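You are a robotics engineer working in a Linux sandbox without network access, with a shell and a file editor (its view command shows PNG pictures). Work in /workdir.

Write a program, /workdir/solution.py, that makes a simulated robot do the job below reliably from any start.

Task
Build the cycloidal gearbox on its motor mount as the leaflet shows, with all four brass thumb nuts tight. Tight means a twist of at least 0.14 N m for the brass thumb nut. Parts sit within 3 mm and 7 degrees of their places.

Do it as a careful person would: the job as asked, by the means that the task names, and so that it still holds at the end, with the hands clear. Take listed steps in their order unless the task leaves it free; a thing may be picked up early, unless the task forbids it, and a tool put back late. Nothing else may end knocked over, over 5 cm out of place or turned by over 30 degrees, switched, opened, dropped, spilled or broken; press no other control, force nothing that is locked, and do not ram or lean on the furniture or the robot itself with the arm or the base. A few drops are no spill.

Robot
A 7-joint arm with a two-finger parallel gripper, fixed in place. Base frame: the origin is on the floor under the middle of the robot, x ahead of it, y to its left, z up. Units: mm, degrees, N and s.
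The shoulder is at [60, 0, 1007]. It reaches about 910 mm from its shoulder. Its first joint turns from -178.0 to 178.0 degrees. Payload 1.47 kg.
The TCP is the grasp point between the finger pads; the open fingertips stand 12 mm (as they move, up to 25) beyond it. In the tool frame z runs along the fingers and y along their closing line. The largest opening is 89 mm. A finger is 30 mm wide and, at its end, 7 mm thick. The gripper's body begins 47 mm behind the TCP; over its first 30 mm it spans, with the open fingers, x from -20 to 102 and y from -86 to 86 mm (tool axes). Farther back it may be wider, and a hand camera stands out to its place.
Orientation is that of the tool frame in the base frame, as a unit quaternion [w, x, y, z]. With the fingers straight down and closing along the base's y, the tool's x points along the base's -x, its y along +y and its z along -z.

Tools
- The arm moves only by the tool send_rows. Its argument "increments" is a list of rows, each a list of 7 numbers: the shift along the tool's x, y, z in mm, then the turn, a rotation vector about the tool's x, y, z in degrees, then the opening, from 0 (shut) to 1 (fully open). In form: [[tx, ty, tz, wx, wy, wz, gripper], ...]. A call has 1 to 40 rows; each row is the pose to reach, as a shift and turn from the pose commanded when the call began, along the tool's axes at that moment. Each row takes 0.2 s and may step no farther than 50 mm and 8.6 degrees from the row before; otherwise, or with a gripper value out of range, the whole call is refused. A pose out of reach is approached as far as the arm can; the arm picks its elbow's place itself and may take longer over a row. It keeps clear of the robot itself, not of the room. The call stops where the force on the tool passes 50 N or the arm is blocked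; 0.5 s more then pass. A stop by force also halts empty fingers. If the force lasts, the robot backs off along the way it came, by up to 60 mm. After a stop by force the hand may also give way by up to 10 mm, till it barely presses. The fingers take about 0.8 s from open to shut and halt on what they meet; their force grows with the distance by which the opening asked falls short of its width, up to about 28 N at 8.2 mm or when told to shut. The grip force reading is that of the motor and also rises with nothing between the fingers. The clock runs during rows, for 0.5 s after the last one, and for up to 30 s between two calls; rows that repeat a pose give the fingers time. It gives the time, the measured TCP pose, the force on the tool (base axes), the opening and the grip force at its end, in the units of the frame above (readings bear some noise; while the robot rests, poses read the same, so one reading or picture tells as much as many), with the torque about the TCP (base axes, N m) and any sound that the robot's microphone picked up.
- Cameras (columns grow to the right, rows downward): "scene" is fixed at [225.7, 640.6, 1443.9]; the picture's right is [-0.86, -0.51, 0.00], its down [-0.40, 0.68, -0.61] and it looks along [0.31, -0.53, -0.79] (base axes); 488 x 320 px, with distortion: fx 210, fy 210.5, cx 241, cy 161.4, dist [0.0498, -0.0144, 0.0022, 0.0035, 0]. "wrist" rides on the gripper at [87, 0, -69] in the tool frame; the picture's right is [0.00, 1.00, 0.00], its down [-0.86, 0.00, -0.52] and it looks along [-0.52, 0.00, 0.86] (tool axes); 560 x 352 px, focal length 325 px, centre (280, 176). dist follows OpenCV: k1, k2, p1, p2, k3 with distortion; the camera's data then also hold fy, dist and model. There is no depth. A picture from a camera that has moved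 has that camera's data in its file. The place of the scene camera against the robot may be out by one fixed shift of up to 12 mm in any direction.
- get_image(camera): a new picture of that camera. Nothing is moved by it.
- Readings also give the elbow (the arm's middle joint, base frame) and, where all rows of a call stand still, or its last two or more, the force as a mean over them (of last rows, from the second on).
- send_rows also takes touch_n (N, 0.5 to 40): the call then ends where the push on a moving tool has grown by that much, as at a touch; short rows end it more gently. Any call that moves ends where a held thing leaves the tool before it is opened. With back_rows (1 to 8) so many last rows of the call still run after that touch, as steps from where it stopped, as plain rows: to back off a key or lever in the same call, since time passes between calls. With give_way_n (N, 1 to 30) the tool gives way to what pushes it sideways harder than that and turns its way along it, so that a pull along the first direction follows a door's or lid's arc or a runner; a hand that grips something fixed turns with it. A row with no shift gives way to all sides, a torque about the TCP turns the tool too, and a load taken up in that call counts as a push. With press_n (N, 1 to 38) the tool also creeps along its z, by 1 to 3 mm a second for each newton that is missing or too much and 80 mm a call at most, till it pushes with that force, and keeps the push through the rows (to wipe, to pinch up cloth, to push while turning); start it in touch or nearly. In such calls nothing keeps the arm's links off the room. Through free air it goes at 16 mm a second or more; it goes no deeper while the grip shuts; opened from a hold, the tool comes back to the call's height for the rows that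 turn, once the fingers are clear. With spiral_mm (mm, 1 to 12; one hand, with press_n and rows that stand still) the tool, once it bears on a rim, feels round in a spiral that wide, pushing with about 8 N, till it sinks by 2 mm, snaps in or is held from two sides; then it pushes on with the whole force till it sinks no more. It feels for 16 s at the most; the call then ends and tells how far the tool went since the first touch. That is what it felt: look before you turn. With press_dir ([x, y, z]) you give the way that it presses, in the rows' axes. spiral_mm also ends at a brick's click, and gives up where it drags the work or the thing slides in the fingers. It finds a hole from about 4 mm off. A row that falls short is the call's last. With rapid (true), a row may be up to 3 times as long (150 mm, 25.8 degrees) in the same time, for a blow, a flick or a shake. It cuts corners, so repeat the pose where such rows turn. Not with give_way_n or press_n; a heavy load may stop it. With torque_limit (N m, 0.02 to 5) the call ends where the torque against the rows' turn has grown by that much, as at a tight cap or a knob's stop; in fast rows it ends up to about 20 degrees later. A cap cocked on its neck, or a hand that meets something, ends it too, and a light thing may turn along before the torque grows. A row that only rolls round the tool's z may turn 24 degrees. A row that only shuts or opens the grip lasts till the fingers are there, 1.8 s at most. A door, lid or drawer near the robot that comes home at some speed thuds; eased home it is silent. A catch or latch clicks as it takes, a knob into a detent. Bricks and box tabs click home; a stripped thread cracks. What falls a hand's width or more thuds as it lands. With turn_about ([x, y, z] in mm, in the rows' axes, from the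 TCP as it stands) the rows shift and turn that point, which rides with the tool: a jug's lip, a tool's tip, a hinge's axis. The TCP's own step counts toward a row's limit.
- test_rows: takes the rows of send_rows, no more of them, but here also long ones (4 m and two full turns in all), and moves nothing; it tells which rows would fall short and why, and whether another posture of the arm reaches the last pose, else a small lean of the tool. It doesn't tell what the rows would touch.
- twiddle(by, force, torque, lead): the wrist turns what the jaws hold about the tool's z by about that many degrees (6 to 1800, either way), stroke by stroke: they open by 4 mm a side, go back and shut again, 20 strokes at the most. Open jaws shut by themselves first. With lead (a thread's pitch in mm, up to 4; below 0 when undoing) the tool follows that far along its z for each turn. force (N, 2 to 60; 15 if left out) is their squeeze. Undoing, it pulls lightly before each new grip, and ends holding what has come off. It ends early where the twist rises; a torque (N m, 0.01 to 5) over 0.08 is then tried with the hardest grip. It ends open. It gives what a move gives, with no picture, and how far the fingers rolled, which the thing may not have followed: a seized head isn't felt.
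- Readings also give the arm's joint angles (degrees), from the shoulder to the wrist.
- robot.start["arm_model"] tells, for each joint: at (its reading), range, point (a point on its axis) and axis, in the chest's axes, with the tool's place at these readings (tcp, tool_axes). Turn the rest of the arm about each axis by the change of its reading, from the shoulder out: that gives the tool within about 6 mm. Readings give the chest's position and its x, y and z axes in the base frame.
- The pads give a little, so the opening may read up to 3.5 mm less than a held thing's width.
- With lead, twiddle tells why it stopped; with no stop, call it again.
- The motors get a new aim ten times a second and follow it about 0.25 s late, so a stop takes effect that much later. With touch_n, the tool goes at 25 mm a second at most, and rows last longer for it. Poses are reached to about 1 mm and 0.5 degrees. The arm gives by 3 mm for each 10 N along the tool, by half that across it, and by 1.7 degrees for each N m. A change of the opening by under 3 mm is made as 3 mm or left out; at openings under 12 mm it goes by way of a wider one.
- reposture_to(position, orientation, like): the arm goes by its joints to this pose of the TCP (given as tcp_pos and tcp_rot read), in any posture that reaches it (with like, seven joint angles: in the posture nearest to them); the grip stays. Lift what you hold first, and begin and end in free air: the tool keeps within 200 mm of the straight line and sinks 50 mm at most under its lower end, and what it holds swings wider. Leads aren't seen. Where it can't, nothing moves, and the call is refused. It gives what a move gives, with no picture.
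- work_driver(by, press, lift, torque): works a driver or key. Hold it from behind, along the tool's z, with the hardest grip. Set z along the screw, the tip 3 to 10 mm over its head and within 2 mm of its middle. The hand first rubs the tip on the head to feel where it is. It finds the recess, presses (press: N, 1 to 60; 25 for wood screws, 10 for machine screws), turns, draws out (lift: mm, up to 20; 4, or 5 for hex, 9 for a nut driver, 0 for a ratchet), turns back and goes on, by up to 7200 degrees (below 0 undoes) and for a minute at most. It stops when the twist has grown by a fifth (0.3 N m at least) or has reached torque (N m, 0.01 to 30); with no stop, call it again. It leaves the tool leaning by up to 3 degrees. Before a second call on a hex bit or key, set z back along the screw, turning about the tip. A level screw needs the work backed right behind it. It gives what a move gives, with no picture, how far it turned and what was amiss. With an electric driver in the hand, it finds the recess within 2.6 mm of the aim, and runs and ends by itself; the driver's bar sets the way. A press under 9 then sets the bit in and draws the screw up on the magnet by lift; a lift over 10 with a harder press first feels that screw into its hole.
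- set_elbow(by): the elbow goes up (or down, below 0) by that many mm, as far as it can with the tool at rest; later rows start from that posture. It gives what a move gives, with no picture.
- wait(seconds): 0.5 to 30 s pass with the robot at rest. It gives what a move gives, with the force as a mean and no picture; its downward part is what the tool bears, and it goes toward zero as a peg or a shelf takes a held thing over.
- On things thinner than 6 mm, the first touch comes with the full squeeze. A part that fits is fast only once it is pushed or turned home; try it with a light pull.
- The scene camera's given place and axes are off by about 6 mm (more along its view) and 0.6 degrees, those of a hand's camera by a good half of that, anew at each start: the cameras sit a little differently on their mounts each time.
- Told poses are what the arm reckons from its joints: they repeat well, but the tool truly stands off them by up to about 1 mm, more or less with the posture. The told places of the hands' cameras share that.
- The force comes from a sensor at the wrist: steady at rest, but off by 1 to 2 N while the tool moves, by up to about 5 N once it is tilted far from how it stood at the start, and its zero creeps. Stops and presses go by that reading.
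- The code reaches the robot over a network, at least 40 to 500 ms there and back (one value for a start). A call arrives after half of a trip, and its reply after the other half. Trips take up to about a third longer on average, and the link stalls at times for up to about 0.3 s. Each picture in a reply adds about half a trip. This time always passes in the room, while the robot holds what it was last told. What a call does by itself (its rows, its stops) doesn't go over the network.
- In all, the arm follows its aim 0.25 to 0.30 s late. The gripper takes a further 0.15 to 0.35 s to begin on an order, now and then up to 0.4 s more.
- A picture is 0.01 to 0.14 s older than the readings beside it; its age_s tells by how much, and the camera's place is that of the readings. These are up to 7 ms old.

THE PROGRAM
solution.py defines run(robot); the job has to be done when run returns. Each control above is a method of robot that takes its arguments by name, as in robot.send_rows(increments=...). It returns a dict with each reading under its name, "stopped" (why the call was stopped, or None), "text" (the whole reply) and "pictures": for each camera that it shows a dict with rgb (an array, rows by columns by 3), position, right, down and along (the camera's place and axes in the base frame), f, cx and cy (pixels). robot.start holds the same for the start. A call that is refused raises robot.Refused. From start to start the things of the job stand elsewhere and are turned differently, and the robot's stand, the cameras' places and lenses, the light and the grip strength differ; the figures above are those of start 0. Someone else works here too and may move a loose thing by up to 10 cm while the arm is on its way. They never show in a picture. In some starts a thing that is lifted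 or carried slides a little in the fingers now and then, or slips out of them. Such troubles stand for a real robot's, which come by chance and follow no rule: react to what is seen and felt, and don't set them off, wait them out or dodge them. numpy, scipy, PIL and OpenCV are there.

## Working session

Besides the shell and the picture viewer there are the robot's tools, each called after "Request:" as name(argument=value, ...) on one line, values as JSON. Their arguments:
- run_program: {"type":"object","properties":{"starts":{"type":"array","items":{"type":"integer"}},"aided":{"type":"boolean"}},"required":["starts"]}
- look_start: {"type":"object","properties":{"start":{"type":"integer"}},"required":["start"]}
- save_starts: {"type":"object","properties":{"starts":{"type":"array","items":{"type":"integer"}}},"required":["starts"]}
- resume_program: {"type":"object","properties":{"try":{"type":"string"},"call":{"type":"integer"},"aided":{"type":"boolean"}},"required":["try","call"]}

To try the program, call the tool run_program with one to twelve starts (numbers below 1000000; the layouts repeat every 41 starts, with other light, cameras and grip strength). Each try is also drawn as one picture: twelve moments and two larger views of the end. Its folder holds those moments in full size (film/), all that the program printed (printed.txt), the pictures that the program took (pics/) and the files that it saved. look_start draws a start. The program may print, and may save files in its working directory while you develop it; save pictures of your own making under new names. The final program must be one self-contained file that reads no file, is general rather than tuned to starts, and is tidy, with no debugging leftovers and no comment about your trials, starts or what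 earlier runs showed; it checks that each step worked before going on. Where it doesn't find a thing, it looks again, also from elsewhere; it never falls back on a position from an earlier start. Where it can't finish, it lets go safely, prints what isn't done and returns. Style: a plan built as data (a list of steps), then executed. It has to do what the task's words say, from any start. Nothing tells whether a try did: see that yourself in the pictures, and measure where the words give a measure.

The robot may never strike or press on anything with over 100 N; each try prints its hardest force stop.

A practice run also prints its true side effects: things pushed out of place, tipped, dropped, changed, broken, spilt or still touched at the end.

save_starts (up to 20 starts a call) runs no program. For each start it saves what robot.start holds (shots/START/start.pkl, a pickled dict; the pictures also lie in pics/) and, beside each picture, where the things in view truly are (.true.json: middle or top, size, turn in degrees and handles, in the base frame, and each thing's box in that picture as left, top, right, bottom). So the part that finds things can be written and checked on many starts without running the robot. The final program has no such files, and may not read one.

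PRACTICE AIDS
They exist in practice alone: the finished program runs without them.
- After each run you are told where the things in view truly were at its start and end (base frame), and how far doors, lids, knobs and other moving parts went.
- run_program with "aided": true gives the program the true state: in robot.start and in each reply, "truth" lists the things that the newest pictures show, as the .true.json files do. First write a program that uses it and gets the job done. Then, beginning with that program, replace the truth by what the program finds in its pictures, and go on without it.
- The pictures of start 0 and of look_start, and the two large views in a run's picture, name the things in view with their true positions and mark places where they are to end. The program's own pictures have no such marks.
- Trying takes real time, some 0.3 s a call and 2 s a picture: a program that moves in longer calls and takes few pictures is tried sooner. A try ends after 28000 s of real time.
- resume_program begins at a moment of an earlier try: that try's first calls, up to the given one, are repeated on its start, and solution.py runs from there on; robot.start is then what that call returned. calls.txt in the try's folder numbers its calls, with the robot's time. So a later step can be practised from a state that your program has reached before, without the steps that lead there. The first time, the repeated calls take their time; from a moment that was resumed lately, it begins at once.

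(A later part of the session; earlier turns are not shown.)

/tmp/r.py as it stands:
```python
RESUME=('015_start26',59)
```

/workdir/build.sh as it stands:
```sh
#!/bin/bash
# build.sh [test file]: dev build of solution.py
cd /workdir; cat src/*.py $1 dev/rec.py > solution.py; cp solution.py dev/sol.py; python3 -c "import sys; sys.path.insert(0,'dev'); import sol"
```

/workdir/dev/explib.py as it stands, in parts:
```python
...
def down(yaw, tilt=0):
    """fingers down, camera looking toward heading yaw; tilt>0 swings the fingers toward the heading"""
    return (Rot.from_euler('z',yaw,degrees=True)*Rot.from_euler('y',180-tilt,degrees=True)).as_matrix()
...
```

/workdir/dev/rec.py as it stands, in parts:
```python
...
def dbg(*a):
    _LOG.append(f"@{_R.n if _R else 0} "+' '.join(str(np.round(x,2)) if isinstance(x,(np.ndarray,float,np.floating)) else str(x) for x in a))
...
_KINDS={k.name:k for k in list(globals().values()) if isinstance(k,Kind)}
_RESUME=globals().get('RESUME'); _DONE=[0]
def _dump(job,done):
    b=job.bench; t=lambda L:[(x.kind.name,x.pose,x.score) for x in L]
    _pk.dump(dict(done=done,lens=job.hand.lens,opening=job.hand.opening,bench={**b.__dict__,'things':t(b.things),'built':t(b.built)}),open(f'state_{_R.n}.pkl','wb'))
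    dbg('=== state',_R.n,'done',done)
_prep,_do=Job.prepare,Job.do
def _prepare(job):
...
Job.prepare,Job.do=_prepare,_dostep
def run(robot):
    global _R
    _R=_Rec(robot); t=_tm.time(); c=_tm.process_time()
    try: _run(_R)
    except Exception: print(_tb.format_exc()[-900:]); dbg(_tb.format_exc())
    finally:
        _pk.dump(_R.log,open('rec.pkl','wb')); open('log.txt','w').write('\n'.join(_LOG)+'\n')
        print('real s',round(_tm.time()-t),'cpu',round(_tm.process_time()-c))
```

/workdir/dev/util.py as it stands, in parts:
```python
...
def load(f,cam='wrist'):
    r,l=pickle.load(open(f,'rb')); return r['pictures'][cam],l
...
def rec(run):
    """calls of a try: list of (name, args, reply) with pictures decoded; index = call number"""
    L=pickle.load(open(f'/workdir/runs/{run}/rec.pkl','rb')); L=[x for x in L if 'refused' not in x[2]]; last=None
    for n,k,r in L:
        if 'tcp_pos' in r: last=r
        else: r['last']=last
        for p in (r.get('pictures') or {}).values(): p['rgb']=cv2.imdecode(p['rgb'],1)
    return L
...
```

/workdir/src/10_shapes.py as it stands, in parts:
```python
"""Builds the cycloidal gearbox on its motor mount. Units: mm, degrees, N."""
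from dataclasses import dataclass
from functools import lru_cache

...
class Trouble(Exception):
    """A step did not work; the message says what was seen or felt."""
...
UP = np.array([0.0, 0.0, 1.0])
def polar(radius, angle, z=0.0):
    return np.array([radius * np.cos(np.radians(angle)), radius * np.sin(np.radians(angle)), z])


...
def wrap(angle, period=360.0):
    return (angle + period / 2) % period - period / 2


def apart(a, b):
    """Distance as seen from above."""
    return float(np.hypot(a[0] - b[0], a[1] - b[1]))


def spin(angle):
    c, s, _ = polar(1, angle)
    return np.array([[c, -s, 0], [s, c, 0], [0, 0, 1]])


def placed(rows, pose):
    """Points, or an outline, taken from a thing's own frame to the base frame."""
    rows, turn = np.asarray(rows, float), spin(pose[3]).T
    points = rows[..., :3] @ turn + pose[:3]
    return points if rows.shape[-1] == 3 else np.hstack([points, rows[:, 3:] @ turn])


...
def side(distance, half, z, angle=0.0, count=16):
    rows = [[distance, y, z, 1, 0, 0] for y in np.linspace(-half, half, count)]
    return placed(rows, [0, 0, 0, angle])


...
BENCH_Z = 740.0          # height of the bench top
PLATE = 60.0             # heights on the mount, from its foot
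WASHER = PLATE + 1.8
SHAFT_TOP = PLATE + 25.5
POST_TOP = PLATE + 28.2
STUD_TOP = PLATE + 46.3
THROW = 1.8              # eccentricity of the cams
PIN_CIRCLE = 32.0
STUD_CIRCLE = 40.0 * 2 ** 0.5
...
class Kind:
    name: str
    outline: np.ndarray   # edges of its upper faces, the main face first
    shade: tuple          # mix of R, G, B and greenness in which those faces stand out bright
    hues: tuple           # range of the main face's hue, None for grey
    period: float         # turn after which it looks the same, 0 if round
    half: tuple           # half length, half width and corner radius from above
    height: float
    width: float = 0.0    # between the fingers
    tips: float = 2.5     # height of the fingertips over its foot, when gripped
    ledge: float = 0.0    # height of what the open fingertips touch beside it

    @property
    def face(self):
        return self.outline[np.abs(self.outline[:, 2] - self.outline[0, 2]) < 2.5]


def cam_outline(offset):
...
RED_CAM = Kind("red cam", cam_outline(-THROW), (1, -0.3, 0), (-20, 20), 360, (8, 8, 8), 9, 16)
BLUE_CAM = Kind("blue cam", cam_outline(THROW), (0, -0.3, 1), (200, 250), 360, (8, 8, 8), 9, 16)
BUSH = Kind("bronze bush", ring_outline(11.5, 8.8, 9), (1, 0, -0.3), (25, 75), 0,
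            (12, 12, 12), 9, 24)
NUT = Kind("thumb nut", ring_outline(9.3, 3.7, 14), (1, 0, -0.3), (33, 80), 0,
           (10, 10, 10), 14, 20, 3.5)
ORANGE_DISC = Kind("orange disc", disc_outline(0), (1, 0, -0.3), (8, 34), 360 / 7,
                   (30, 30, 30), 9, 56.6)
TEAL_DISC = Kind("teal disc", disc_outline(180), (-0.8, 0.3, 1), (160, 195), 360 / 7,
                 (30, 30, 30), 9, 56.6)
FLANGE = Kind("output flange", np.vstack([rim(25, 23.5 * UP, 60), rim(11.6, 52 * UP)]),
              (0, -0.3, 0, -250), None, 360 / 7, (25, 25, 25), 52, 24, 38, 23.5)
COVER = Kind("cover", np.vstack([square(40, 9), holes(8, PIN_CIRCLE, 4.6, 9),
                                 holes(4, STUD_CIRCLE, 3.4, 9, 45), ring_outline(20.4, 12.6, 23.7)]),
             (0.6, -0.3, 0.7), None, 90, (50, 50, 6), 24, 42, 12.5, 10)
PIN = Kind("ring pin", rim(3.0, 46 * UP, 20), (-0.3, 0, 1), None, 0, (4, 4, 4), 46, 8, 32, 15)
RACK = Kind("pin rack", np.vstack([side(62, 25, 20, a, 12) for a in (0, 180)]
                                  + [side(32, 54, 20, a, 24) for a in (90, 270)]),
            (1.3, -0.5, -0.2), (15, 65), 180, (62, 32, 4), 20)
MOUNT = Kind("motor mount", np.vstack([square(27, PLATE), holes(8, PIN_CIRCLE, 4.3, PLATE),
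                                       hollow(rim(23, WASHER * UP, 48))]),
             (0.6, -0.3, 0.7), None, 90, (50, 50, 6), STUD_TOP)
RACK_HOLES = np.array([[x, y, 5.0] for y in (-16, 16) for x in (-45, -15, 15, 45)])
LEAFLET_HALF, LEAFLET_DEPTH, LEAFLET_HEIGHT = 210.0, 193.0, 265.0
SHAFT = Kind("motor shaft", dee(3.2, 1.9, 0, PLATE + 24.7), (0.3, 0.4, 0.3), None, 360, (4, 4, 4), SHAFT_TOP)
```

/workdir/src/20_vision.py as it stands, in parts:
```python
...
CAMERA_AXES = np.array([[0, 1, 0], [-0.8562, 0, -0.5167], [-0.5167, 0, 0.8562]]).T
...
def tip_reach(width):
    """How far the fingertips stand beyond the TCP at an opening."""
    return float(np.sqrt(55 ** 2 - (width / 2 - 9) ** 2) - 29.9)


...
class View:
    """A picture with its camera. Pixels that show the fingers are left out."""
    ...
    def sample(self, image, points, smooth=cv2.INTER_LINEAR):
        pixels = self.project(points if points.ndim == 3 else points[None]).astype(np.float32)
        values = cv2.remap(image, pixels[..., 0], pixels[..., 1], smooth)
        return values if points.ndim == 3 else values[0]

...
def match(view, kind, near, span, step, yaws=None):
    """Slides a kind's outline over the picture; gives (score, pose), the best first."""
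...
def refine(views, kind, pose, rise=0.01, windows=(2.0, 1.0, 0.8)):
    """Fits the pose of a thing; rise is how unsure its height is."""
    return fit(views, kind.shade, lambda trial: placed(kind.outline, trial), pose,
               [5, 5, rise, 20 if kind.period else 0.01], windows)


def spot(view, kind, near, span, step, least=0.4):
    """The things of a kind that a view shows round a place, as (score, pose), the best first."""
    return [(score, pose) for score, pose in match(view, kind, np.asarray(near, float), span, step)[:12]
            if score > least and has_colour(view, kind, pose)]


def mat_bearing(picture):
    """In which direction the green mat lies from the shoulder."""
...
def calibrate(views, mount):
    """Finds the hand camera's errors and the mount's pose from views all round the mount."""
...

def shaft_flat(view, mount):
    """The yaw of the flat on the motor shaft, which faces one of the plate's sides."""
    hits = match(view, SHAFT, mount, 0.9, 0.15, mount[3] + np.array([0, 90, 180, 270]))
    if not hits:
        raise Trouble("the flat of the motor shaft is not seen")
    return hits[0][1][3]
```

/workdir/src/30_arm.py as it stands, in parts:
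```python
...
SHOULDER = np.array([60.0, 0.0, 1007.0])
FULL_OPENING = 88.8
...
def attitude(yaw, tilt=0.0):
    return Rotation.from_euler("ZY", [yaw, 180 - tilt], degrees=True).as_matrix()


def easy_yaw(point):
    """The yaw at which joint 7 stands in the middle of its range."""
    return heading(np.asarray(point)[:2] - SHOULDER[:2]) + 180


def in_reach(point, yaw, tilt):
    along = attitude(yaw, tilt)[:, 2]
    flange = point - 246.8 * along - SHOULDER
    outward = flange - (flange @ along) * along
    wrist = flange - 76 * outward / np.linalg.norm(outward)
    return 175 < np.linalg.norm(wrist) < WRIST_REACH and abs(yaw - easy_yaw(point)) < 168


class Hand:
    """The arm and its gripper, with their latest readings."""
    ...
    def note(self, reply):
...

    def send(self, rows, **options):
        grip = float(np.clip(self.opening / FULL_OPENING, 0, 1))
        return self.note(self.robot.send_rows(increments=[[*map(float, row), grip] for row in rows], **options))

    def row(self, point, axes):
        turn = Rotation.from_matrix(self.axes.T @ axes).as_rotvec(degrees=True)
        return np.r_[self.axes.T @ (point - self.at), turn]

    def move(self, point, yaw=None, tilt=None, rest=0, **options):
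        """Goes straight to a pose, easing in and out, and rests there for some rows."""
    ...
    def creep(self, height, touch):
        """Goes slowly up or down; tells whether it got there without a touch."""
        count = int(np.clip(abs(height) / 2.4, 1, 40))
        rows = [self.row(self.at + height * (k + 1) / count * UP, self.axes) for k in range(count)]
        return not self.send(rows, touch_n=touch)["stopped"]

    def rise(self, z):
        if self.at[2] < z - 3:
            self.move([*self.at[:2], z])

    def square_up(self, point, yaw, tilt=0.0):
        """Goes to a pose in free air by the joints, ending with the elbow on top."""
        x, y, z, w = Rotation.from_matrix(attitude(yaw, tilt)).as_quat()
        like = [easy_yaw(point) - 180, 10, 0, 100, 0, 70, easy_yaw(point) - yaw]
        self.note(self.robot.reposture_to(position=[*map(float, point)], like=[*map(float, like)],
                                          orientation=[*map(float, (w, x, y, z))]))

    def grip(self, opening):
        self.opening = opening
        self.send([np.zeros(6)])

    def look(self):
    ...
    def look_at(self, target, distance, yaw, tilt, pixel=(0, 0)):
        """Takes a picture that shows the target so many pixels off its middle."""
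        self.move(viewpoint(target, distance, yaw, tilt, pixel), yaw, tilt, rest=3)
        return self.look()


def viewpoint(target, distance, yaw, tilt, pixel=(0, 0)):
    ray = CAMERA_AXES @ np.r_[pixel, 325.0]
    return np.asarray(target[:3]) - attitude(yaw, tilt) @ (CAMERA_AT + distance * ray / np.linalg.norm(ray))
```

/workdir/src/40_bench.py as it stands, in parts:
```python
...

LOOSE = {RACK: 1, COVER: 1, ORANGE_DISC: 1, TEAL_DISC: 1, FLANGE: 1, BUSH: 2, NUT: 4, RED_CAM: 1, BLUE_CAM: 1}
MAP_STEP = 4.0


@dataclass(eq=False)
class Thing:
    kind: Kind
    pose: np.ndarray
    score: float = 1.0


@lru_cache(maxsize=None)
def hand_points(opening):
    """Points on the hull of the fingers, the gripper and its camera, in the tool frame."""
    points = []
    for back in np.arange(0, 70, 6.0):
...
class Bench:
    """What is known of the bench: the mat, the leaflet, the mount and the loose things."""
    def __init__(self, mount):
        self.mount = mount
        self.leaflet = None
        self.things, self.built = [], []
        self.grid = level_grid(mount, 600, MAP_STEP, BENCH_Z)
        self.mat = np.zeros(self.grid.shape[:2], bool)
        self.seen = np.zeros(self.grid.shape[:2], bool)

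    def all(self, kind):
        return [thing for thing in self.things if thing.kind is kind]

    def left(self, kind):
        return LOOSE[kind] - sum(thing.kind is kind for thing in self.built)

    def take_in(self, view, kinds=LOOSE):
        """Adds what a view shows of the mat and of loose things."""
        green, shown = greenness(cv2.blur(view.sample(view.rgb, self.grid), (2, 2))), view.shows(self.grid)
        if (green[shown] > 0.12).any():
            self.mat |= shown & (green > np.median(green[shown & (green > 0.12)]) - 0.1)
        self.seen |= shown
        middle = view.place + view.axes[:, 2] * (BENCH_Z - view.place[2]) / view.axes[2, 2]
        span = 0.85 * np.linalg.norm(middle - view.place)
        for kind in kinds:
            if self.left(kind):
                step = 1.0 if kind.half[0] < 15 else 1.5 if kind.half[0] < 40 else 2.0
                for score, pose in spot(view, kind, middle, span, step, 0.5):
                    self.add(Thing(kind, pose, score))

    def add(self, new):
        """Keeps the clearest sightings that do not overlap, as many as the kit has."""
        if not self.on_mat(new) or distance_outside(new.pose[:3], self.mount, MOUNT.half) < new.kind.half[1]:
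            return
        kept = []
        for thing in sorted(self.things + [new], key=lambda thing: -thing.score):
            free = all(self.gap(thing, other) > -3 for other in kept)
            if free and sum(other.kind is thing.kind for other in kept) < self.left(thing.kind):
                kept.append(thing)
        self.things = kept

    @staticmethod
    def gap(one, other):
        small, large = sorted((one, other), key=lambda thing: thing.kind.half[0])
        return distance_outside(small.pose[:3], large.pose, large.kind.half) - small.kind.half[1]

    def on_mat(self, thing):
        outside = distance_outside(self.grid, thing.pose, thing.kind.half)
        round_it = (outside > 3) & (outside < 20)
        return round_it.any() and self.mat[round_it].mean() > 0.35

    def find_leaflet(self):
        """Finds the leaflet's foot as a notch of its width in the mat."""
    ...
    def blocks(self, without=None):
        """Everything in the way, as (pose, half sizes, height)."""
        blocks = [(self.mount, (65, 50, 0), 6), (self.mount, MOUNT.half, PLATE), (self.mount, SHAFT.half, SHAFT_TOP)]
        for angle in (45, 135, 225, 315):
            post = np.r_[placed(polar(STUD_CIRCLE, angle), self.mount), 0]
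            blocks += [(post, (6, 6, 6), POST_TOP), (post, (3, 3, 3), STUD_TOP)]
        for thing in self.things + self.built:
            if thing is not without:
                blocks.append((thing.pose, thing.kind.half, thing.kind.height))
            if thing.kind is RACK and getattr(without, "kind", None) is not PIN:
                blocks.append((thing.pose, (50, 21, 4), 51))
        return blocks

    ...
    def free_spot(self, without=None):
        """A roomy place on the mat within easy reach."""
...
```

```bash
cd /workdir && python3 - <<'E'
p='/workdir/src/10_shapes.py'; s=open(p).read()
s=s.replace("""    ledge: float = 0.0    # height of what the open fingertips touch beside it
""","""    ledge: float = 0.0    # height of its wide part, where it is gripped above that
    upright: object = None   # for a part on its side: the kind that it is
""")
a=s.index('SHAFT = Kind(')
s=s[:a]+'''

def on_its_side(kind):
    along, across = kind.height / 2, kind.width / 2
    outline = np.vstack([side(along, across / 2, across, a, 6) for a in (0, 180)]
                        + [side(across, along - 1.5, across, a, int(along) + 4) for a in (90, 270)])
    return Kind(kind.name, outline, (0, 0, 0, -250), kind.hues, 180, (along, across, 0),
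                kind.width, kind.width, 1.5, upright=kind)


FALLEN = {kind: on_its_side(kind) for kind in (RED_CAM, BLUE_CAM, BUSH, NUT, PIN)}
DISCS = ORANGE_DISC, TEAL_DISC


'''
s=s.replace("46, 8, 32, 15)","46, 8, 33)")
s=s.replace("from dataclasses import dataclass\n","from dataclasses import dataclass, field\n")
open(p,'w').write(s)

p='/workdir/src/20_vision.py'; s=open(p).read()
a=s.index('def shaft_flat')
s=s[:a]+'''def shaft_flat(view, mount):
    """The yaw of the flat on the motor shaft: on that side its bright end is cut away."""
    mount, _ = refine([view], MOUNT, mount, windows=(1.0,))
    edge = [[2.7, y, SHAFT_TOP - 0.8] for y in (-1, 0, 1)]
    sides = sorted((view.sample(view.rgb, placed(edge, [*mount[:3], yaw])).mean(), yaw)
                   for yaw in mount[3] + np.arange(0, 360, 90))
    if sides[0][0] > 0.8 * sides[1][0]:
        raise Trouble("the flat of the motor shaft is not seen")
    return sides[0][1]


'''
open(p,'w').write(s)

p='/workdir/src/30_arm.py'; s=open(p).read()
s=s.replace('''        return self.note(self.robot.send_rows(increments=[[*map(float, row), grip] for row in rows], **options))
''','''        held = self.holding
        reply = self.note(self.robot.send_rows(increments=[[*map(float, row), grip] for row in rows], **options))
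        if held and not self.holding:
            raise Trouble("the fingers hold nothing")
        return reply

    def stand(self, rows, **options):
        return self.send([np.zeros(6)] * rows, **options)
''')
s=s.replace('''    def send(self, rows''','''    @property
    def holding(self):
        return self.opening == 0 and self.width > 3

    def send(self, rows''')
s=s.replace("        self.send([np.zeros(6)])\n","        self.stand(1)\n")
s=s.replace('''    def rise(self, z):''','''    def feel_round(self, width, force):
        """Presses down in a spiral till the held thing sinks, and leaves no strain in the arm."""
        sank = self.stand(3, press_n=force, spiral_mm=width, press_dir=[*map(float, -self.axes[2])])["stopped"]
        if not sank:
            self.stand(8, give_way_n=1.5)

    def twiddle(self, **arguments):
        reply = self.note(self.robot.twiddle(**arguments))
        self.opening = self.width
        return reply

    def rise(self, z):''')
open(p,'w').write(s)

p='/workdir/src/40_bench.py'; s=open(p).read()
s=s.replace("BUSH: 2, NUT: 4, RED_CAM: 1, BLUE_CAM: 1}","BUSH: 2, NUT: 4,\n         RED_CAM: 1, BLUE_CAM: 1, PIN: 8}")
s=s.replace('''    score: float = 1.0
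''','''    score: float = 1.0
    shunned: list = field(default_factory=list)   # tool yaws at which the hand did not get it

    @property
    def part(self):
        return self.kind.upright or self.kind
''')
s=s.replace("if thing.kind is kind]","if thing.part is kind]").replace("def take_in(self, view, kinds=LOOSE)","def take_in(self, view, kinds)")
s=s.replace('''            if self.left(kind):
                step = 1.0 if kind.half[0] < 15 else 1.5 if kind.half[0] < 40 else 2.0
                for score, pose in spot(view, kind, middle, span, step, 0.5):
                    self.add(Thing(kind, pose, score))
''','''            step = 1.0 if kind.half[1] < 15 else 1.5 if kind.half[0] < 40 else 2.0
            for score, pose in spot(view, kind, middle, span, step, 0.5):
                self.add(Thing(kind, pose, score))
''')
s=s.replace("(BENCH_Z - view.place[2])","(self.mount[2] - view.place[2])")
s=s.replace("sum(other.kind is thing.kind for other in kept) < self.left(thing.kind)","sum(other.part is thing.part for other in kept) < self.left(thing.part)")
s=s.replace("        self.things, self.built = [], []\n","        self.things, self.built = [], []\n        self.racked = LOOSE[PIN]\n")
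s=s.replace('''    def take_in(''','''    def lacks(self, kind):
        return sum(thing.score > CLEAR_SIGHT for thing in self.all(kind)) < self.left(kind)

    def take_in(''').replace("MAP_STEP = 4.0\n","MAP_STEP = 4.0\nCLEAR_SIGHT = 0.68       # score of a sighting that leaves no doubt\n")
s=s.replace("(self.mount, SHAFT.half, SHAFT_TOP)","(self.mount, (4, 4, 4), SHAFT_TOP)")
s=s.replace('''            if thing is not without:
                blocks.append((thing.pose, thing.kind.half, thing.kind.height))
            if thing.kind is RACK and getattr(without, "kind", None) is not PIN:
''','''            kind = thing.kind
            if thing is without:
                continue
            blocks.append((thing.pose, kind.half, kind.ledge or kind.height))
            if kind.ledge:
                blocks.append((thing.pose, (kind.width / 2,) * 3, kind.height))
            if kind is RACK and self.racked and not (without and without.kind is PIN):
''')
open(p,'w').write(s)
E
rm src/50_job.py
cat > src/45_grasps.py <<'E'
# ---------------------------------------------------------------- grasps

APPROACH = 60.0          # the last of the way down is felt for
FINGER_HALF = 15.0


@dataclass(eq=False)
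class Seat:
    kind: Kind
    at: np.ndarray        # where the part's foot ends, in the mount's frame
    entry: float          # height at which its foot first meets what guides it
    twists: tuple = (0,)  # turns at which it is offered

    def pose(self, mount):
        return np.r_[placed(self.at, mount), mount[3]]


@dataclass
class Grasp:
    thing: Thing
    yaw: float
    tilt: float
    offset: np.ndarray    # the thing's foot in the tool frame
    twist: float          # the thing's yaw less the tool's
    opening: float
    righting: float = 0.0    # change of tilt that stands a fallen thing up
    direct: bool = False     # whether the thing can go to its seat as it is held

    def point(self, pose, yaw, tilt=None):
        """Where the TCP stands when the thing is at a pose."""
        return pose[:3] - attitude(yaw, self.tilt if tilt is None else tilt) @ self.offset


def grasp_of(thing, yaw, tilt, slack, righting=0.0):
    """A leaning hand takes a low thing with the lower corners of its fingers."""
    kind, axes = thing.kind, attitude(yaw, tilt)
    lean = max(abs(axes[2, 0]), 1e-6)
    aside, ahead = np.sign(tilt) * max(0.0, FINGER_HALF - (kind.tips - kind.ledge - 1) / lean), 0.0
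    if kind in DISCS and tilt:
        ahead = -max(placed(kind.outline, [0, 0, 0, thing.pose[3] - yaw]), key=lambda row: row[1])[0]
    elif righting:
        ahead = 13.0 if tilt else FINGER_HALF + 1 - kind.half[0]
    offset = [aside, 0, tip_reach(kind.width)] + polar(ahead, yaw, -kind.tips) @ axes
    return Grasp(thing, yaw, tilt, offset, thing.pose[3] - yaw, kind.width + slack, righting)


def yaws_round(middle, first, period, span):
    return np.arange(middle - span + (first - middle + span) % period, middle + span, period)


def seating(bench, seat, grasp):
    """The merit of the best tool yaw at which a thing held so goes to its seat, and that yaw."""
    kind, goal = seat.kind, seat.pose(bench.mount)
    middle, choices = easy_yaw(goal), []
    for yaw in yaws_round(middle, goal[3] - (grasp.twist if kind.period else 0), kind.period or 45, 150):
        point = grasp.point(goal, yaw)
        if in_reach(point + APPROACH * UP, yaw, grasp.tilt):
            room = bench.room(point, yaw, grasp.tilt, kind.width + 6)
            if room > 0.5:
                choices.append((min(room, 4) - ((yaw - middle) / 90) ** 2, yaw))
    return max(choices, default=None)


def ways_to_take(thing):
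    """All grasps of a thing that are in reach, each with the least lean that gets there."""
    kind, middle = thing.kind, easy_yaw(thing.pose)
    leaning = [(tilt, 0) for tilt in range(0, -50, -5)]
    if kind.upright:
        families = [(0, 180, leaning), (0, 180, [(28, -90) if thing.part is PIN else (0, -60)])]
    elif kind in DISCS:
        families = [(90, 180 / 7, leaning[:1]), (0, 180 / 7, leaning[2:])]
    else:
        families = [(0, 10, leaning)]
    for first, period, leans in families:
        for yaw in yaws_round(middle, thing.pose[3] + first, period, 162):
            for tilt, righting in leans:
                point = grasp_of(thing, yaw, tilt, 0, righting).point(thing.pose, yaw)
                if in_reach(point, yaw, tilt) and in_reach(point + APPROACH * UP, yaw, tilt):
                    yield from (grasp_of(thing, yaw, tilt, slack, righting) for slack in (14, 7))
                    break


def plan_grasp(bench, thing, seat):
    """The roomiest easy grasp; one that also serves at the seat is preferred."""
    choices = []
    for grasp in ways_to_take(thing):
        room = bench.room(grasp.point(thing.pose, grasp.yaw), grasp.yaw, grasp.tilt, grasp.opening, thing)
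        merit = min(room, 12) / 2 - 8 * max(0, 3 - room) + (grasp.opening - thing.kind.width) / 2
        merit -= ((grasp.yaw - easy_yaw(thing.pose)) / 90) ** 2 + abs(grasp.tilt) / 5 - 25 * bool(grasp.righting)
        merit -= sum(10 * np.exp(-((grasp.yaw - yaw) / 40) ** 2) for yaw in thing.shunned)
        if room > -4:
            choices.append((merit, grasp))
    best = -np.inf, None
    for merit, grasp in sorted(choices, key=lambda choice: -choice[0]):
        if merit + 24 > best[0] and not thing.kind.upright and grasp.tilt >= (-15 if thing.kind is PIN else 0):
            seated = seating(bench, seat, grasp)
            grasp.direct, merit = bool(seated), merit + (20 + seated[0] if seated else 0)
        best = max(best, (merit, grasp), key=lambda choice: choice[0])
    if best[1] is None:
        raise Trouble(f"the hand cannot get at the {thing.kind.name}")
    return best[1]


def drawn_in(point, yaw, tilt):
    """The point, or else the nearest one toward the shoulder that is in reach."""
    points = (point + polar(way, easy_yaw(point)) for way in range(0, 300, 5))
    return next((point for point in points if in_reach(point, yaw, tilt)), point)


E
cat > src/50_job.py <<'E'
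# ---------------------------------------------------------------- the work

TRAVEL_HEIGHTS = 950.0, 1020.0, 1100.0
ATTEMPTS = 7
PITCH = 1.0
NUT_TORQUE = 0.22
# Views of the mount that calibrate the hand camera: roll, tilt, distance, pixel.
MOUNT_VIEWS = [(0, -28, 190, (0, 0)), (0, 0, 260, (150, -60)), (0, 0, 260, (-150, -60)), (-120, 0, 200, (0, 0)),
               (-60, 0, 180, (0, -60)), (120, 0, 200, (0, 0)), (60, 0, 230, (0, 70)), (0, 0, 200, (0, 0))]
# Places that together show the mat: to the right of the mount, and beyond it.
MAT_VIEWS = [(-200, -110), (-200, 70), (0, 150), (230, 70), (230, -110), (0, -150)]


class Job:
    def __init__(self, robot):
        self.robot, self.hand = robot, Hand(robot)
        self.bench = None
        self.grasp = None        # how the thing in the hand is held
        self.lost_at = {}        # for each kind, where one was last known to be

    # ------------------------------------------------------------ getting about

    def travel(self, point, yaw, tilt, rest=0):
        """Goes through free air to a pose high over a point."""
        hand = self.hand
        for z in TRAVEL_HEIGHTS:
            start = np.r_[drawn_in(np.r_[hand.at[:2], max(z, hand.at[2])], hand.yaw, hand.tilt), hand.yaw, hand.tilt]
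            end = np.r_[drawn_in(np.r_[point[:2], max(z, point[2])], yaw, tilt), yaw, tilt]
            if all(self.bench.room(pose[:3], *pose[3:], FULL_OPENING) > 45 for pose in np.linspace(start, end, 12)):
                break
        if start[2] > hand.at[2] + 5:
            hand.move(start[:3])
        hand.move(end[:3], yaw, tilt, rest)
        if abs(hand.joints[2]) > 25 and not hand.holding:
            hand.square_up(end[:3], yaw, tilt)
            hand.stand(2)

    def look_over(self, aim):
        """Takes a wide picture of the bench round a place."""
        yaw, tilt = easy_yaw(aim), float(np.interp(apart(aim, SHOULDER), [350, 550, 800], [-15, -28, -45]))
        self.hand.opening = FULL_OPENING
        self.travel(viewpoint(aim, 420, yaw, tilt), yaw, tilt, rest=3)
        return self.hand.look()

    def look_down(self, point, yaw, tilt):
        self.hand.opening = FULL_OPENING
        self.travel(point, yaw, tilt, rest=4)
        return self.hand.look()

    # ------------------------------------------------------------ finding

    def sight_mount(self):
        hand, bearing = self.hand, mat_bearing(self.robot.start["pictures"]["scene"])
        hand.opening = FULL_OPENING
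        hand.rise(TRAVEL_HEIGHTS[-1])
        for swing in (0, -30, 30, -60, 60):
            aim = SHOULDER * [1, 1, 0] + polar(550, bearing + swing, BENCH_Z)
            hand.square_up(viewpoint(aim, 460, easy_yaw(aim), -25), easy_yaw(aim), -25)
            view = hand.look_at(aim, 450, easy_yaw(aim), -25)
            for _, pose in spot(view, MOUNT, aim, 330, 2.0, 0.5):
                return refine([view], MOUNT, pose, windows=(4.0, 2.0))[0]
        raise Trouble("the motor mount is not seen")

    def find_mount(self):
        """Measures the mount, and with it the hand camera, by sight and by a touch on its washer."""
        hand, mount = self.hand, self.sight_mount()
        centre = mount[:3] + PLATE * UP
        views = [hand.look_at(centre, distance, easy_yaw(centre) + roll, tilt, pixel)
                 for roll, tilt, distance, pixel in MOUNT_VIEWS]
        hand.lens, mount = calibrate(views, mount)
        mount[3] = shaft_flat(views[0], mount)
        hand.opening = 24
        touching = mount[:3] + (WASHER + tip_reach(hand.opening)) * UP
        hand.move(touching + 45 * UP, rest=2)
        if not hand.move(touching + 5 * UP, touch_n=4) or hand.creep(-10, 2):
            raise Trouble("the mount is not felt where it is seen")
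        higher = hand.at[2] - touching[2]
        hand.lens[:3] -= higher * CAMERA_AXES[2]
        self.bench = Bench(mount + [0, 0, higher, 0])
        dbg("lens", hand.lens, "mount", self.bench.mount, higher)

    def search(self, kinds, first=(), thorough=False):
        """Looks over the mat till all things of these kinds are in clear sight."""
        bench = self.bench
        facing = easy_yaw(bench.mount) + 90
        frame = np.r_[bench.mount[:3], facing + wrap(bench.mount[3] - facing, 90)]
        shapes = kinds + [FALLEN[kind] for kind in kinds if kind in FALLEN and not thorough]
        for aim in [*first, *[placed([*offset, 0], frame) for offset in MAT_VIEWS]]:
            if thorough or any(bench.lacks(kind) for kind in kinds):
                bench.take_in(self.look_over(aim), shapes)
        dbg("search", [(t.kind.name[:6] + "*" * bool(t.kind.upright), *map(int, t.pose[:2]), round(float(t.score), 2)) for t in bench.things if t.part in kinds])

    def survey(self):
        self.search([kind for kind in LOOSE if kind is not PIN], thorough=True)
        self.bench.find_leaflet()

    def lose(self, thing, where):
        self.bench.things = [other for other in self.bench.things if other is not thing]
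        self.lost_at.setdefault(thing.part, []).append(np.r_[where[:2], self.bench.mount[2]])

    def locate(self, kind, seat):
        """A loose thing of that kind and the picture from above in which it has just been measured."""
        bench = self.bench
        for _ in range(4):
            if bench.lacks(kind) and (kind in self.lost_at or not bench.all(kind)):
                self.search([kind], self.lost_at.pop(kind, ()))
            if not bench.all(kind):
                break
            thing = max(bench.all(kind), key=lambda thing: thing.score - len(thing.shunned))
            if kind is RACK:
                view = self.look_down(thing.pose, easy_yaw(thing.pose), -10)
            else:
                grasp = plan_grasp(bench, thing, seat)
                view = self.look_down(grasp.point(thing.pose, grasp.yaw), grasp.yaw, min(grasp.tilt, 0))
            for score, pose in spot(view, thing.kind, thing.pose[:3], 14, 0.6 if kind.half[1] < 30 else 1.0, 0.6)[:1]:
                (thing.pose, share), thing.score = refine([view], thing.kind, pose), 1.0
                dbg("A", score, thing.pose, share)
                return thing, view
            self.lose(thing, thing.pose)
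        raise Trouble(f"no loose {kind.name} is found")

    def racked_pin(self, seat):
        rack, view = self.locate(RACK, seat)
        feet = [foot for foot in placed(RACK_HOLES, rack.pose)
                if any(score > 0.5 for score, _ in match(view, PIN, foot, 3, 0.5))]
        dbg("pins", [round(float(max([s for s, _ in match(view, PIN, foot, 3, 0.5)], default=0)), 2) for foot in placed(RACK_HOLES, rack.pose)])
        self.bench.racked = len(feet)
        return Thing(PIN, np.r_[feet[len(rack.shunned) % len(feet)], rack.pose[3]]) if feet else None

    # ------------------------------------------------------------ taking and setting down

    def held_pose(self):
        return np.r_[self.hand.at + self.hand.axes @ self.grasp.offset, self.hand.yaw + self.grasp.twist]

    def seen_in_hand(self):
        """How far the held thing looks out of its place in the fingers: toward the camera, and turned."""
        view, kind, expected = self.hand.look(), self.grasp.thing.kind, self.held_pose()
        yaws = expected[3] + np.arange(-15, 16, 3) if kind.period else None
        for score, pose in match(view, kind, expected[:3], 9, 0.4 if kind.half[0] < 15 else 0.8, yaws)[:1]:
            if kind in (*DISCS, COVER):
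                pose, _ = refine([view], kind, pose)
            dbg("in hand", score, (pose - expected)[:3] @ spin(self.hand.yaw) * [-1, 1, 1], (pose - expected)[3] if kind.period else 0)
            return (expected - pose)[:3] @ polar(1, self.hand.yaw), pose[3] - expected[3]
        raise Trouble(f"the {kind.name} is not seen in the fingers")

    def take(self, grasp):
        hand, thing = self.hand, grasp.thing
        point = grasp.point(thing.pose, grasp.yaw)
        dbg("take", thing.pose, "roll", grasp.yaw - easy_yaw(point), "tilt", grasp.tilt, grasp.righting, grasp.direct, "room", self.bench.room(point, grasp.yaw, grasp.tilt, grasp.opening, thing), grasp.opening)
        hand.opening = grasp.opening
        thing.shunned.append(grasp.yaw)
        hand.move(point + APPROACH * UP, grasp.yaw, grasp.tilt, rest=3)
        if not hand.move(point, grasp.yaw, grasp.tilt, touch_n=4) and hand.at[2] > point[2] + 2:
            raise Trouble(f"the hand met something over the {thing.kind.name}")
        self.grasp = grasp
        hand.grip(0)
        grasp.offset = (thing.pose[:3] - hand.at) @ hand.axes * [1, 0, 1]
        grasp.twist = thing.pose[3] - hand.yaw
        if abs(hand.width - thing.kind.width) > 3.5:
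            width = hand.width
            hand.grip(grasp.opening)
            raise Trouble(f"the fingers stopped {width:.0f} mm apart on the {thing.kind.name}")
        thing.shunned.clear()
        hand.move(hand.at + 20 * UP, touch_n=15)
        hand.move(point + APPROACH * UP)

    def set_down(self):
        """Stands the held thing on a roomy place of the mat."""
        hand, bench, grasp = self.hand, self.bench, self.grasp
        thing, place = grasp.thing, bench.free_spot(grasp.thing)
        tilt, opening = grasp.tilt + grasp.righting, thing.kind.width + 10

        def merit(yaw):
            point = grasp.point(place, yaw, tilt)
            room = min(bench.room(point, yaw, tilt, opening, thing), 25)
            return room - abs(yaw - easy_yaw(place)) / 15 + 100 * in_reach(point + APPROACH * UP, yaw, tilt)

        yaw = max(easy_yaw(place) + np.arange(-120, 121, 20), key=merit)
        point = grasp.point(place, yaw, tilt) + (thing.kind.half[0] if grasp.righting else 0) * UP
        self.travel(point, yaw, tilt)
        hand.move(point + APPROACH * UP, rest=1)
        if hand.move(point + 8 * UP, touch_n=4):
            hand.creep(-20, 1.5)
        thing.kind, thing.pose = thing.part if grasp.righting else thing.kind, self.held_pose()
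        dbg("set down", thing.pose, "roll", yaw - easy_yaw(place), tilt)
        thing.pose[2] = bench.mount[2]
        if thing not in bench.things:
            bench.things.append(thing)
        self.let_go(opening)

    def let_go(self, opening):
        self.hand.grip(opening)
        self.grasp = None
        self.hand.move(self.hand.at + APPROACH * UP, rest=2)

    def fetch(self, seat):
        """Gets a part into the hand as its seat needs it, by way of a better place where need be."""
        for _ in range(4):
            thing = seat.kind is PIN and self.bench.racked and self.racked_pin(seat)
            self.take(plan_grasp(self.bench, thing or self.locate(seat.kind, seat)[0], seat))
            if self.grasp.direct:
                return
            self.set_down()
        raise Trouble(f"the {seat.kind.name} cannot be held as its seat needs it")

    # ------------------------------------------------------------ building

    def present(self, seat):
        """Carries the part over its seat; gives the tool's yaw and how far the part may have slid down."""
        hand, grasp, goal = self.hand, self.grasp, seat.pose(self.bench.mount)
        _, yaw = seating(self.bench, seat, grasp)
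        self.travel(grasp.point(goal, yaw), yaw, grasp.tilt)
        hand.move(grasp.point(goal, yaw) + (max(seat.entry, STUD_TOP) - seat.at[2] + 12) * UP, rest=3)
        slid, turned = self.seen_in_hand()
        if seat.kind in (*DISCS, COVER):
            grasp.twist, yaw = grasp.twist + turned, yaw - turned
        return yaw, 1.3 * abs(slid) if abs(slid) > 1.5 else 0.0

    def offer(self, seat, yaw, slid, force):
        """Lowers the part toward its seat till it bears; gives how far it is from home."""
        home = self.grasp.point(seat.pose(self.bench.mount), yaw)
        over = home + (seat.entry - seat.at[2] + 4 + slid) * UP
        self.hand.rise(over[2])
        self.hand.move(over, yaw, self.grasp.tilt, rest=3)
        self.hand.creep(home[2] - 2 - self.hand.at[2], force)
        dbg("offer", (self.held_pose() - seat.pose(self.bench.mount))[:3])
        return self.short_of(seat)

    def short_of(self, seat):
        return self.held_pose()[2] - seat.pose(self.bench.mount)[2]

    def work_home(self, seat, yaw, slid):
        """Offers the part at each of its turns, then feels round where it went deepest."""
        depths = []
        for twist in seat.twists:
            depths.append((self.offer(seat, yaw + twist, slid, 10), twist))
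            if depths[-1][0] < 1.5 + slid:
                return
        for _, twist in sorted(depths)[:2]:
            if len(depths) > 1:
                self.offer(seat, yaw + twist, slid, 3)
            self.hand.feel_round(3 + min(slid, 2), 10)
            dbg("felt round", (self.held_pose() - seat.pose(self.bench.mount))[:3])
            if self.short_of(seat) < 1.5 + slid:
                return
        raise Trouble(f"the {seat.kind.name} stays {self.short_of(seat):.0f} mm over its seat")

    def confirm(self, seat):
        """Checks by sight that the part sits in its place."""
        hand, goal = self.hand, seat.pose(self.bench.mount)
        yaws = goal[3] + np.array([-4, 0, 4]) if seat.kind.period else None
        for look in (hand.look, lambda: self.look_down(goal, easy_yaw(goal), -15)):
            view = look()
            hits = match(view, seat.kind, goal[:3], 2.5, 0.5, yaws)
            dbg("confirm", [(round(float(s), 2), (p - goal)[:2].round(1)) for s, p in hits[:1]], (refine([view], seat.kind, goal)[0] - goal)[3])
            if any(score > 0.4 for score, _ in hits):
                self.bench.built.append(Thing(seat.kind, goal))
                return
        raise Trouble(f"the {seat.kind.name} is not seen in its place")

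    def fit_part(self, seat):
        self.fetch(seat)
        self.work_home(seat, *self.present(seat))
        self.bench.remove(self.grasp.thing)
        self.let_go(seat.kind.width + 6)
        self.confirm(seat)

    def screw_on(self, seat):
        hand = self.hand
        self.fetch(seat)
        yaw, slid = self.present(seat)
        if self.offer(seat, yaw, slid, 5) > seat.entry - seat.at[2] - 1 or slid:
            hand.feel_round(2.5 + min(slid, 2), 8)
            dbg("felt round", (self.held_pose() - seat.pose(self.bench.mount))[:3])
        self.bench.remove(self.grasp.thing)
        self.grasp = None
        for _ in range(4):
            reply = hand.twiddle(by=1800, lead=PITCH, torque=NUT_TORQUE)
            if reply["stopped"]:
                break
        self.let_go(NUT.width + 10)
        if "torque asked" not in (reply["stopped"] or ""):
            raise Trouble(f"the thumb nut did not get tight: {reply['stopped'] or 'the twist did not rise'}")
        self.confirm(seat)

    # ------------------------------------------------------------ when things go amiss

    def clear_hand(self):
        """Leaves the hand empty and in free air."""
        hand, grasp = self.hand, self.grasp
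        if hand.at[2] < TRAVEL_HEIGHTS[0] - APPROACH:
            hand.move(drawn_in(hand.at + APPROACH * UP, hand.yaw, hand.tilt), touch_n=25)
        if hand.holding:
            self.set_down()
        elif grasp:
            self.lose(grasp.thing, hand.at)
            self.grasp = None

    def attempt(self, step):
        """Does a step, afresh where it goes amiss; tells whether it is done."""
        for number in range(ATTEMPTS + 1):
            try:
                if number:
                    self.clear_hand()
                if number < ATTEMPTS:
                    step.action(self, *step.arguments)
                    return True
            except (Trouble, self.robot.Refused) as trouble:
                print(f"{step.what}: {trouble}")
        return False


# ---------------------------------------------------------------- the plan

@dataclass(eq=False)
class Step:
    what: str
    action: object
    arguments: tuple = ()


def fitting(kind, at, entry, twists=(0,), which=""):
    return Step(f"fit {kind.name}{which}", Job.fit_part, (Seat(kind, at, entry, twists),))


def layer(cam, disc, throw, z, which):
    at = np.array([throw, 0, z])
    return [fitting(cam, at, SHAFT_TOP, (0, 7, -7)), fitting(BUSH, at, z + 9, which=which), fitting(disc, at, z + 9)]


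PLAN = [
    Step("find the motor mount", Job.find_mount),
    Step("find the parts", Job.survey),
    *layer(RED_CAM, ORANGE_DISC, THROW, WASHER, " 1"),
    *layer(BLUE_CAM, TEAL_DISC, -THROW, WASHER + 9, " 2"),
    *[fitting(PIN, polar(PIN_CIRCLE, 45 * k, PLATE - 10), WASHER + 18, which=f" {k + 1}") for k in range(8)],
    fitting(FLANGE, (WASHER + 0.5) * UP, WASHER + 18, tuple(np.arange(-4, 5) * FLANGE.period / 9)),
    fitting(COVER, POST_TOP * UP, WASHER + 0.5 + FLANGE.height),
    *[Step(f"screw on thumb nut {k + 1}", Job.screw_on,
           (Seat(NUT, polar(STUD_CIRCLE, angle, POST_TOP + COVER.ledge), STUD_TOP),))
      for k, angle in enumerate((45, 225, 135, 315))],
]


def run(robot):
    job = Job(robot)
    for number, step in enumerate(PLAN):
        if not job.attempt(step):
            print("Not done:", "; ".join(step.what for step in PLAN[number:]))
            return
    print("The gearbox is built and its four thumb nuts are tight.")
E
python3 - <<'E'
p='/workdir/src/40_bench.py'; s=open(p).read()
s=s.replace('''    @staticmethod
    def gap''','''    def remove(self, thing):
        self.things = [other for other in self.things if other is not thing]

    @staticmethod
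    def gap''')
open(p,'w').write(s)
p='/workdir/src/50_job.py'; s=open(p).read()
s=s.replace("        self.bench.things = [other for other in self.bench.things if other is not thing]\n","        self.bench.remove(thing)\n")
open(p,'w').write(s)
p='/workdir/dev/rec.py'; s=open(p).read()
a=s.index("_prep,_do="); b=s.index("def run(robot):")
s=s[:a]+'''def _restore(job):
    st=_pk.load(open(f'/workdir/runs/{_RESUME[0]}/state_{_RESUME[1]}.pkl','rb')); _R.n=_RESUME[1]
    job.bench=Bench(st['bench']['mount']); job.bench.__dict__.update(st['bench']); job.hand.lens=st['lens']; job.hand.opening=st['opening']; _DONE[0]=st['done']
    for n in('things','built'): setattr(job.bench,n,[Thing(_KINDS[a],b,c) for a,b,c in st['bench'][n]])
_att=Job.attempt; _print=print
def print(*a): _print(*[str(x)[:150] if not str(x).startswith(('Trace',' ')) else x for x in a]); dbg('PRINT',*a)
def _attempt(job,step):
    if _RESUME and job.bench is None: _restore(job)
    i=PLAN.index(step) if step in PLAN else 50
    if i<_DONE[0] or i in globals().get('SKIP',()): return True
    dbg('--- step',i,step.what); ok=_att(job,step)
    if job.bench and i in globals().get('DUMP',(1,15)): _dump(job,i+1)
    return ok
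Job.attempt=_attempt
'''+s[b:]
s=s.replace("{**b.__dict__,","{**{k:v for k,v in b.__dict__.items() if k!='grid'},").replace("print(_tb.format_exc()[-900:])","_print(_tb.format_exc()[-500:])")
open(p,'w').write(s)
E
echo "SKIP=(18,19,20,21)" > /tmp/r.py; ./build.sh /tmp/r.py
cat > dev/plan_all.py <<'E'
# offline: plan grasps for all parts in the cached surveys
import sys; sys.path.insert(0,'/workdir/dev')
from util import *; import sol as S, time, os
D=pickle.load(open('/workdir/dev/survey.pkl','rb'))
for st in [int(x) for x in sys.argv[1:]]:
    P,lens,m,tr=D[st]; b=S.Bench(m); f=f'/tmp/bench{st}.pkl'
    if not os.path.exists(f):
        for p in P[9:]: b.take_in(S.View(p,lens,88.8),[k for k in S.LOOSE if k is not S.PIN])
        b.find_leaflet(); pickle.dump((b.mat,b.leaflet,[(t.kind.name,t.pose) for t in b.things]),open(f,'wb'))
    b.mat,b.leaflet,L=pickle.load(open(f,'rb')); b.things=[S.Thing(S._KINDS[a],p) for a,p in L]; out=[]; n=0; t0=time.time()
    for step in S.PLAN[2:]:
        seat=step.arguments[0]
        if seat.kind is S.PIN: r=b.all(S.RACK)[0]; th=S.Thing(S.PIN,np.r_[S.placed(S.RACK_HOLES[n],r.pose),r.pose[3]]); n+=1
        else: th=b.all(seat.kind)[0]
        try:
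            g=S.plan_grasp(b,th,seat); room=b.room(g.point(th.pose,g.yaw),g.yaw,g.tilt,g.opening,th)
            if g.tilt or room<8 or not g.direct: out.append(f"{th.kind.name[-5:]} r{S.apart(th.pose,S.SHOULDER):.0f} t{g.tilt} roll{g.yaw-S.easy_yaw(th.pose):.0f} room{room:.0f}{'' if g.direct else ' R'}")
        except S.Trouble as e: out.append(str(e))
        b.remove(th); b.built.append(S.Thing(seat.kind,seat.pose(m)))
    print(st,round(time.time()-t0),'; '.join(out))
E
python3 dev/plan_all.py 0 2 5 7 10 12
```

```text
0 5 e cam r527 t0 roll-152 room7;  bush r781 t-20 roll-2 room15 R; g pin r703 t-5 roll1 room17; g pin r713 t-5 roll-1 room17; b nut r796 t-25 roll2 room31 R
2 4  bush r679 t0 roll-27 room6;  disc r734 t-10 roll12 room24 R; g pin r649 t0 roll4 room3; lange r704 t-5 roll-1 room40 R; b nut r494 t0 roll-158 room7
5 5  bush r709 t-5 roll4 room38 R; e cam r784 t-20 roll-3 room21 R;  bush r823 t-35 roll3 room28 R;  disc r793 t-25 roll11 room75 R; lange r764 t-15 roll-3 room20 R; b nut r529 t0 roll1 room15 R
7 5 d cam r776 t-20 roll-2 room65 R;  bush r775 t-20 roll-4 room36 R; e cam r841 t-40 roll0 room81 R; lange r804 t-25 roll1 room29 R; b nut r747 t-10 roll3 room-1 R; b nut r553 t0 roll4 room76 R
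10 5 d cam r818 t-30 roll2 room51 R; b nut r775 t-20 roll-2 room21 R; b nut r792 t-25 roll1 room33 R; b nut r756 t-15 roll3 room36 R
12 5 d cam r626 t0 roll-160 room7;  disc r244 t-10 roll113 room14 R
```

```bash
cd /workdir && cat > dev/t_reach.py <<'E'

def run(robot):
    h=Hand(robot); b=mat_bearing(robot.start['pictures']['scene']); h.rise(1100)
    P=lambda r,z: SHOULDER*[1,1,0]+polar(r,b,z)
    h.square_up(P(500,1000),b+180)
    def wr(p,yaw,tilt):
        al=attitude(yaw,tilt)[:,2]; f=p-246.8*al-SHOULDER; o=f-(f@al)*al; return np.linalg.norm(f-76*o/np.linalg.norm(o))
    def ok(p,t):
        r=robot.test_rows(increments=[[*map(float,h.row(p,attitude(b+180,t))),1.]]); return r['text']
    good=ok(P(500,900),0); print(good[:100])
    for z,t,lo,hi in [(767,0,600,800),(867,0,600,800),(950,0,600,800),(767,-20,600,950),(767,0,400,100),(830,0,400,100),(950,0,400,100),(767,-60,600,200),(950,-60,600,200)]:
        for i in range(8):
            m=(lo+hi)/2; x=ok(P(m,z),t)
            if x==good: lo=m
            else: hi=m; why=x
        print(z,t,round(lo),round(wr(P(lo,z),b+180,t)),why[:110].replace('\n',' '))
    for r in (640,660,670,675,680,685,690):
        try: h.move(P(r,1000),b+180,0,rest=4)
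        except Trouble: pass
        print(r,round(wr(P(r,1000),b+180,0)),np.round(h.at-P(r,1000),1),round(h.tilt,1),h.joints[3])
E
./build.sh dev/t_reach.py; python3 - <<'E'
import pickle,sys; sys.path.insert(0,'/workdir/dev')
import sol as S, numpy as np
D=pickle.load(open('/workdir/dev/survey.pkl','rb'))
print({st:round(max(S.apart(S.placed(S.polar(56.57,a),v[2]),S.SHOULDER) for a in (45,135,225,315))) for st,v in D.items()})
E
```

```text
{0: 642, 2: 632, 5: 690, 7: 700, 10: 652, 12: 506, 13: 645, 16: 525, 22: 582, 30: 652, 33: 642, 39: 653}
```

Request:
run_program(starts=[5], aided=true)

```text
start 5: the program ran to its end; ended at 24 s after 82 calls; force stops 0; side effects: none; picture: runs/017_start5/film.png
truly, at the start (base frame, mm): red cam middle [579.0, 436.0, 744.0], turned -163.0 degrees; bronze bush middle [696.0, 311.0, 744.0], turned -67.0 degrees; orange lobed disc middle [569.0, 331.0, 744.0], turned -112.0 degrees; blue cam middle [714.0, 431.0, 744.0], turned 108.0 degrees; bronze bush middle [715.0, 494.0, 744.0], turned -6.0 degrees; teal lobed disc middle [776.0, 335.0, 744.0], turned 62.0 degrees; steel ring pin middle [250.0, 632.0, 768.0], turned -34.0 degrees; steel ring pin middle [275.0, 615.0, 768.0], turned -34.0 degrees; steel ring pin middle [300.0, 598.0, 768.0], turned -34.0 degrees; steel ring pin middle [324.0, 581.0, 768.0], turned -34.0 degrees; steel ring pin middle [268.0, 658.0, 768.0], turned -34.0 degrees; steel ring pin middle [293.0, 641.0, 768.0], turned -34.0 degrees; steel ring pin middle [318.0, 624.0, 768.0], turned -34.0 degrees; steel ring pin middle [342.0, 607.0, 768.0], turned -34.0 degrees; dark output flange middle [522.0, 608.0, 766.0], turned -73.0 degrees; square gearbox cover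 middle [328.0, 428.0, 752.0], turned -74.0 degrees
truly, at the end (base frame, mm): red cam middle [579.0, 436.0, 744.0], turned -163.0 degrees; bronze bush middle [696.0, 311.0, 744.0], turned -67.0 degrees; orange lobed disc middle [569.0, 331.0, 744.0], turned -112.0 degrees; blue cam middle [714.0, 431.0, 744.0], turned 108.0 degrees; bronze bush middle [715.0, 494.0, 744.0], turned -6.0 degrees; teal lobed disc middle [776.0, 335.0, 744.0], turned 62.0 degrees; steel ring pin middle [250.0, 632.0, 768.0], turned -34.0 degrees; steel ring pin middle [275.0, 615.0, 768.0], turned -34.0 degrees; steel ring pin middle [300.0, 598.0, 768.0], turned -34.0 degrees; steel ring pin middle [324.0, 581.0, 768.0], turned -34.0 degrees; steel ring pin middle [268.0, 658.0, 768.0], turned -34.0 degrees; steel ring pin middle [293.0, 641.0, 768.0], turned -34.0 degrees; steel ring pin middle [318.0, 624.0, 768.0], turned -34.0 degrees; steel ring pin middle [342.0, 607.0, 768.0], turned -34.0 degrees; dark output flange middle [522.0, 608.0, 766.0], turned -73.0 degrees; square gearbox cover middle [328.0, 428.0, 752.0], turned -74.0 degrees
every row is in reach
767 0 729 653 would fall short: row 1 (row 1: the arm is stretched; short by 5.0 mm and 0.0 degrees; no clear posture reache
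867 0 719 652 would fall short: row 1 (row 1: the arm is stretched; short by 4.0 mm and 0.0 degrees; no clear posture reache
950 0 699 651 would fall short: row 1 (row 1: the arm is stretched; short by 4.0 mm and 0.0 degrees; no clear posture reache
767 -20 806 652 would fall short: row 1 (row 1: the arm is stretched; short by 5.0 mm and 0.0 degrees; no clear posture reache
767 0 194 118 would fall short: row 1 (row 1: the arm would meet the robot's body; short by 18.0 mm and 0.0 degrees; another
830 0 142 96 would fall short: row 1 (row 1: joint 2, 4 at its end (1 is at the shoulder); short by 4.0 mm and 0.0 degrees;
950 0 116 194 would fall short: row 1 (row 1: the arm would meet the robot's body; short by 6.0 mm and 0.0 degrees; no clear
767 -60 350 182 would fall short: row 1 (row 1: joint 6 at its end (1 is at the shoulder); short by 12.0 mm and 3.0 degrees; a
950 -60 300 48 would fall short: row 1 (row 1: joint 4 at its end (1 is at the shoulder); short by 29.0 mm and 8.0 degrees; a
640 613 [ 0.5 -0.3 -0.9] -0.0 61.4
660 631 [-0.4 -0.5  0. ] -0.0 50.0
670 641 [-0.3 -0.3 -0.3] -0.0 41.6
675 645 [0.2 0.7 0.2] -0.0 33.4
680 650 [-1.1 -2.4 -0.7] 0.1 29.3
685 655 [-4.  -5.5 -0.8] 0.1 19.4
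690 659 [-7.8 -9.1 -0.9] 0.3 19.5
real s 33 cpu 0
```

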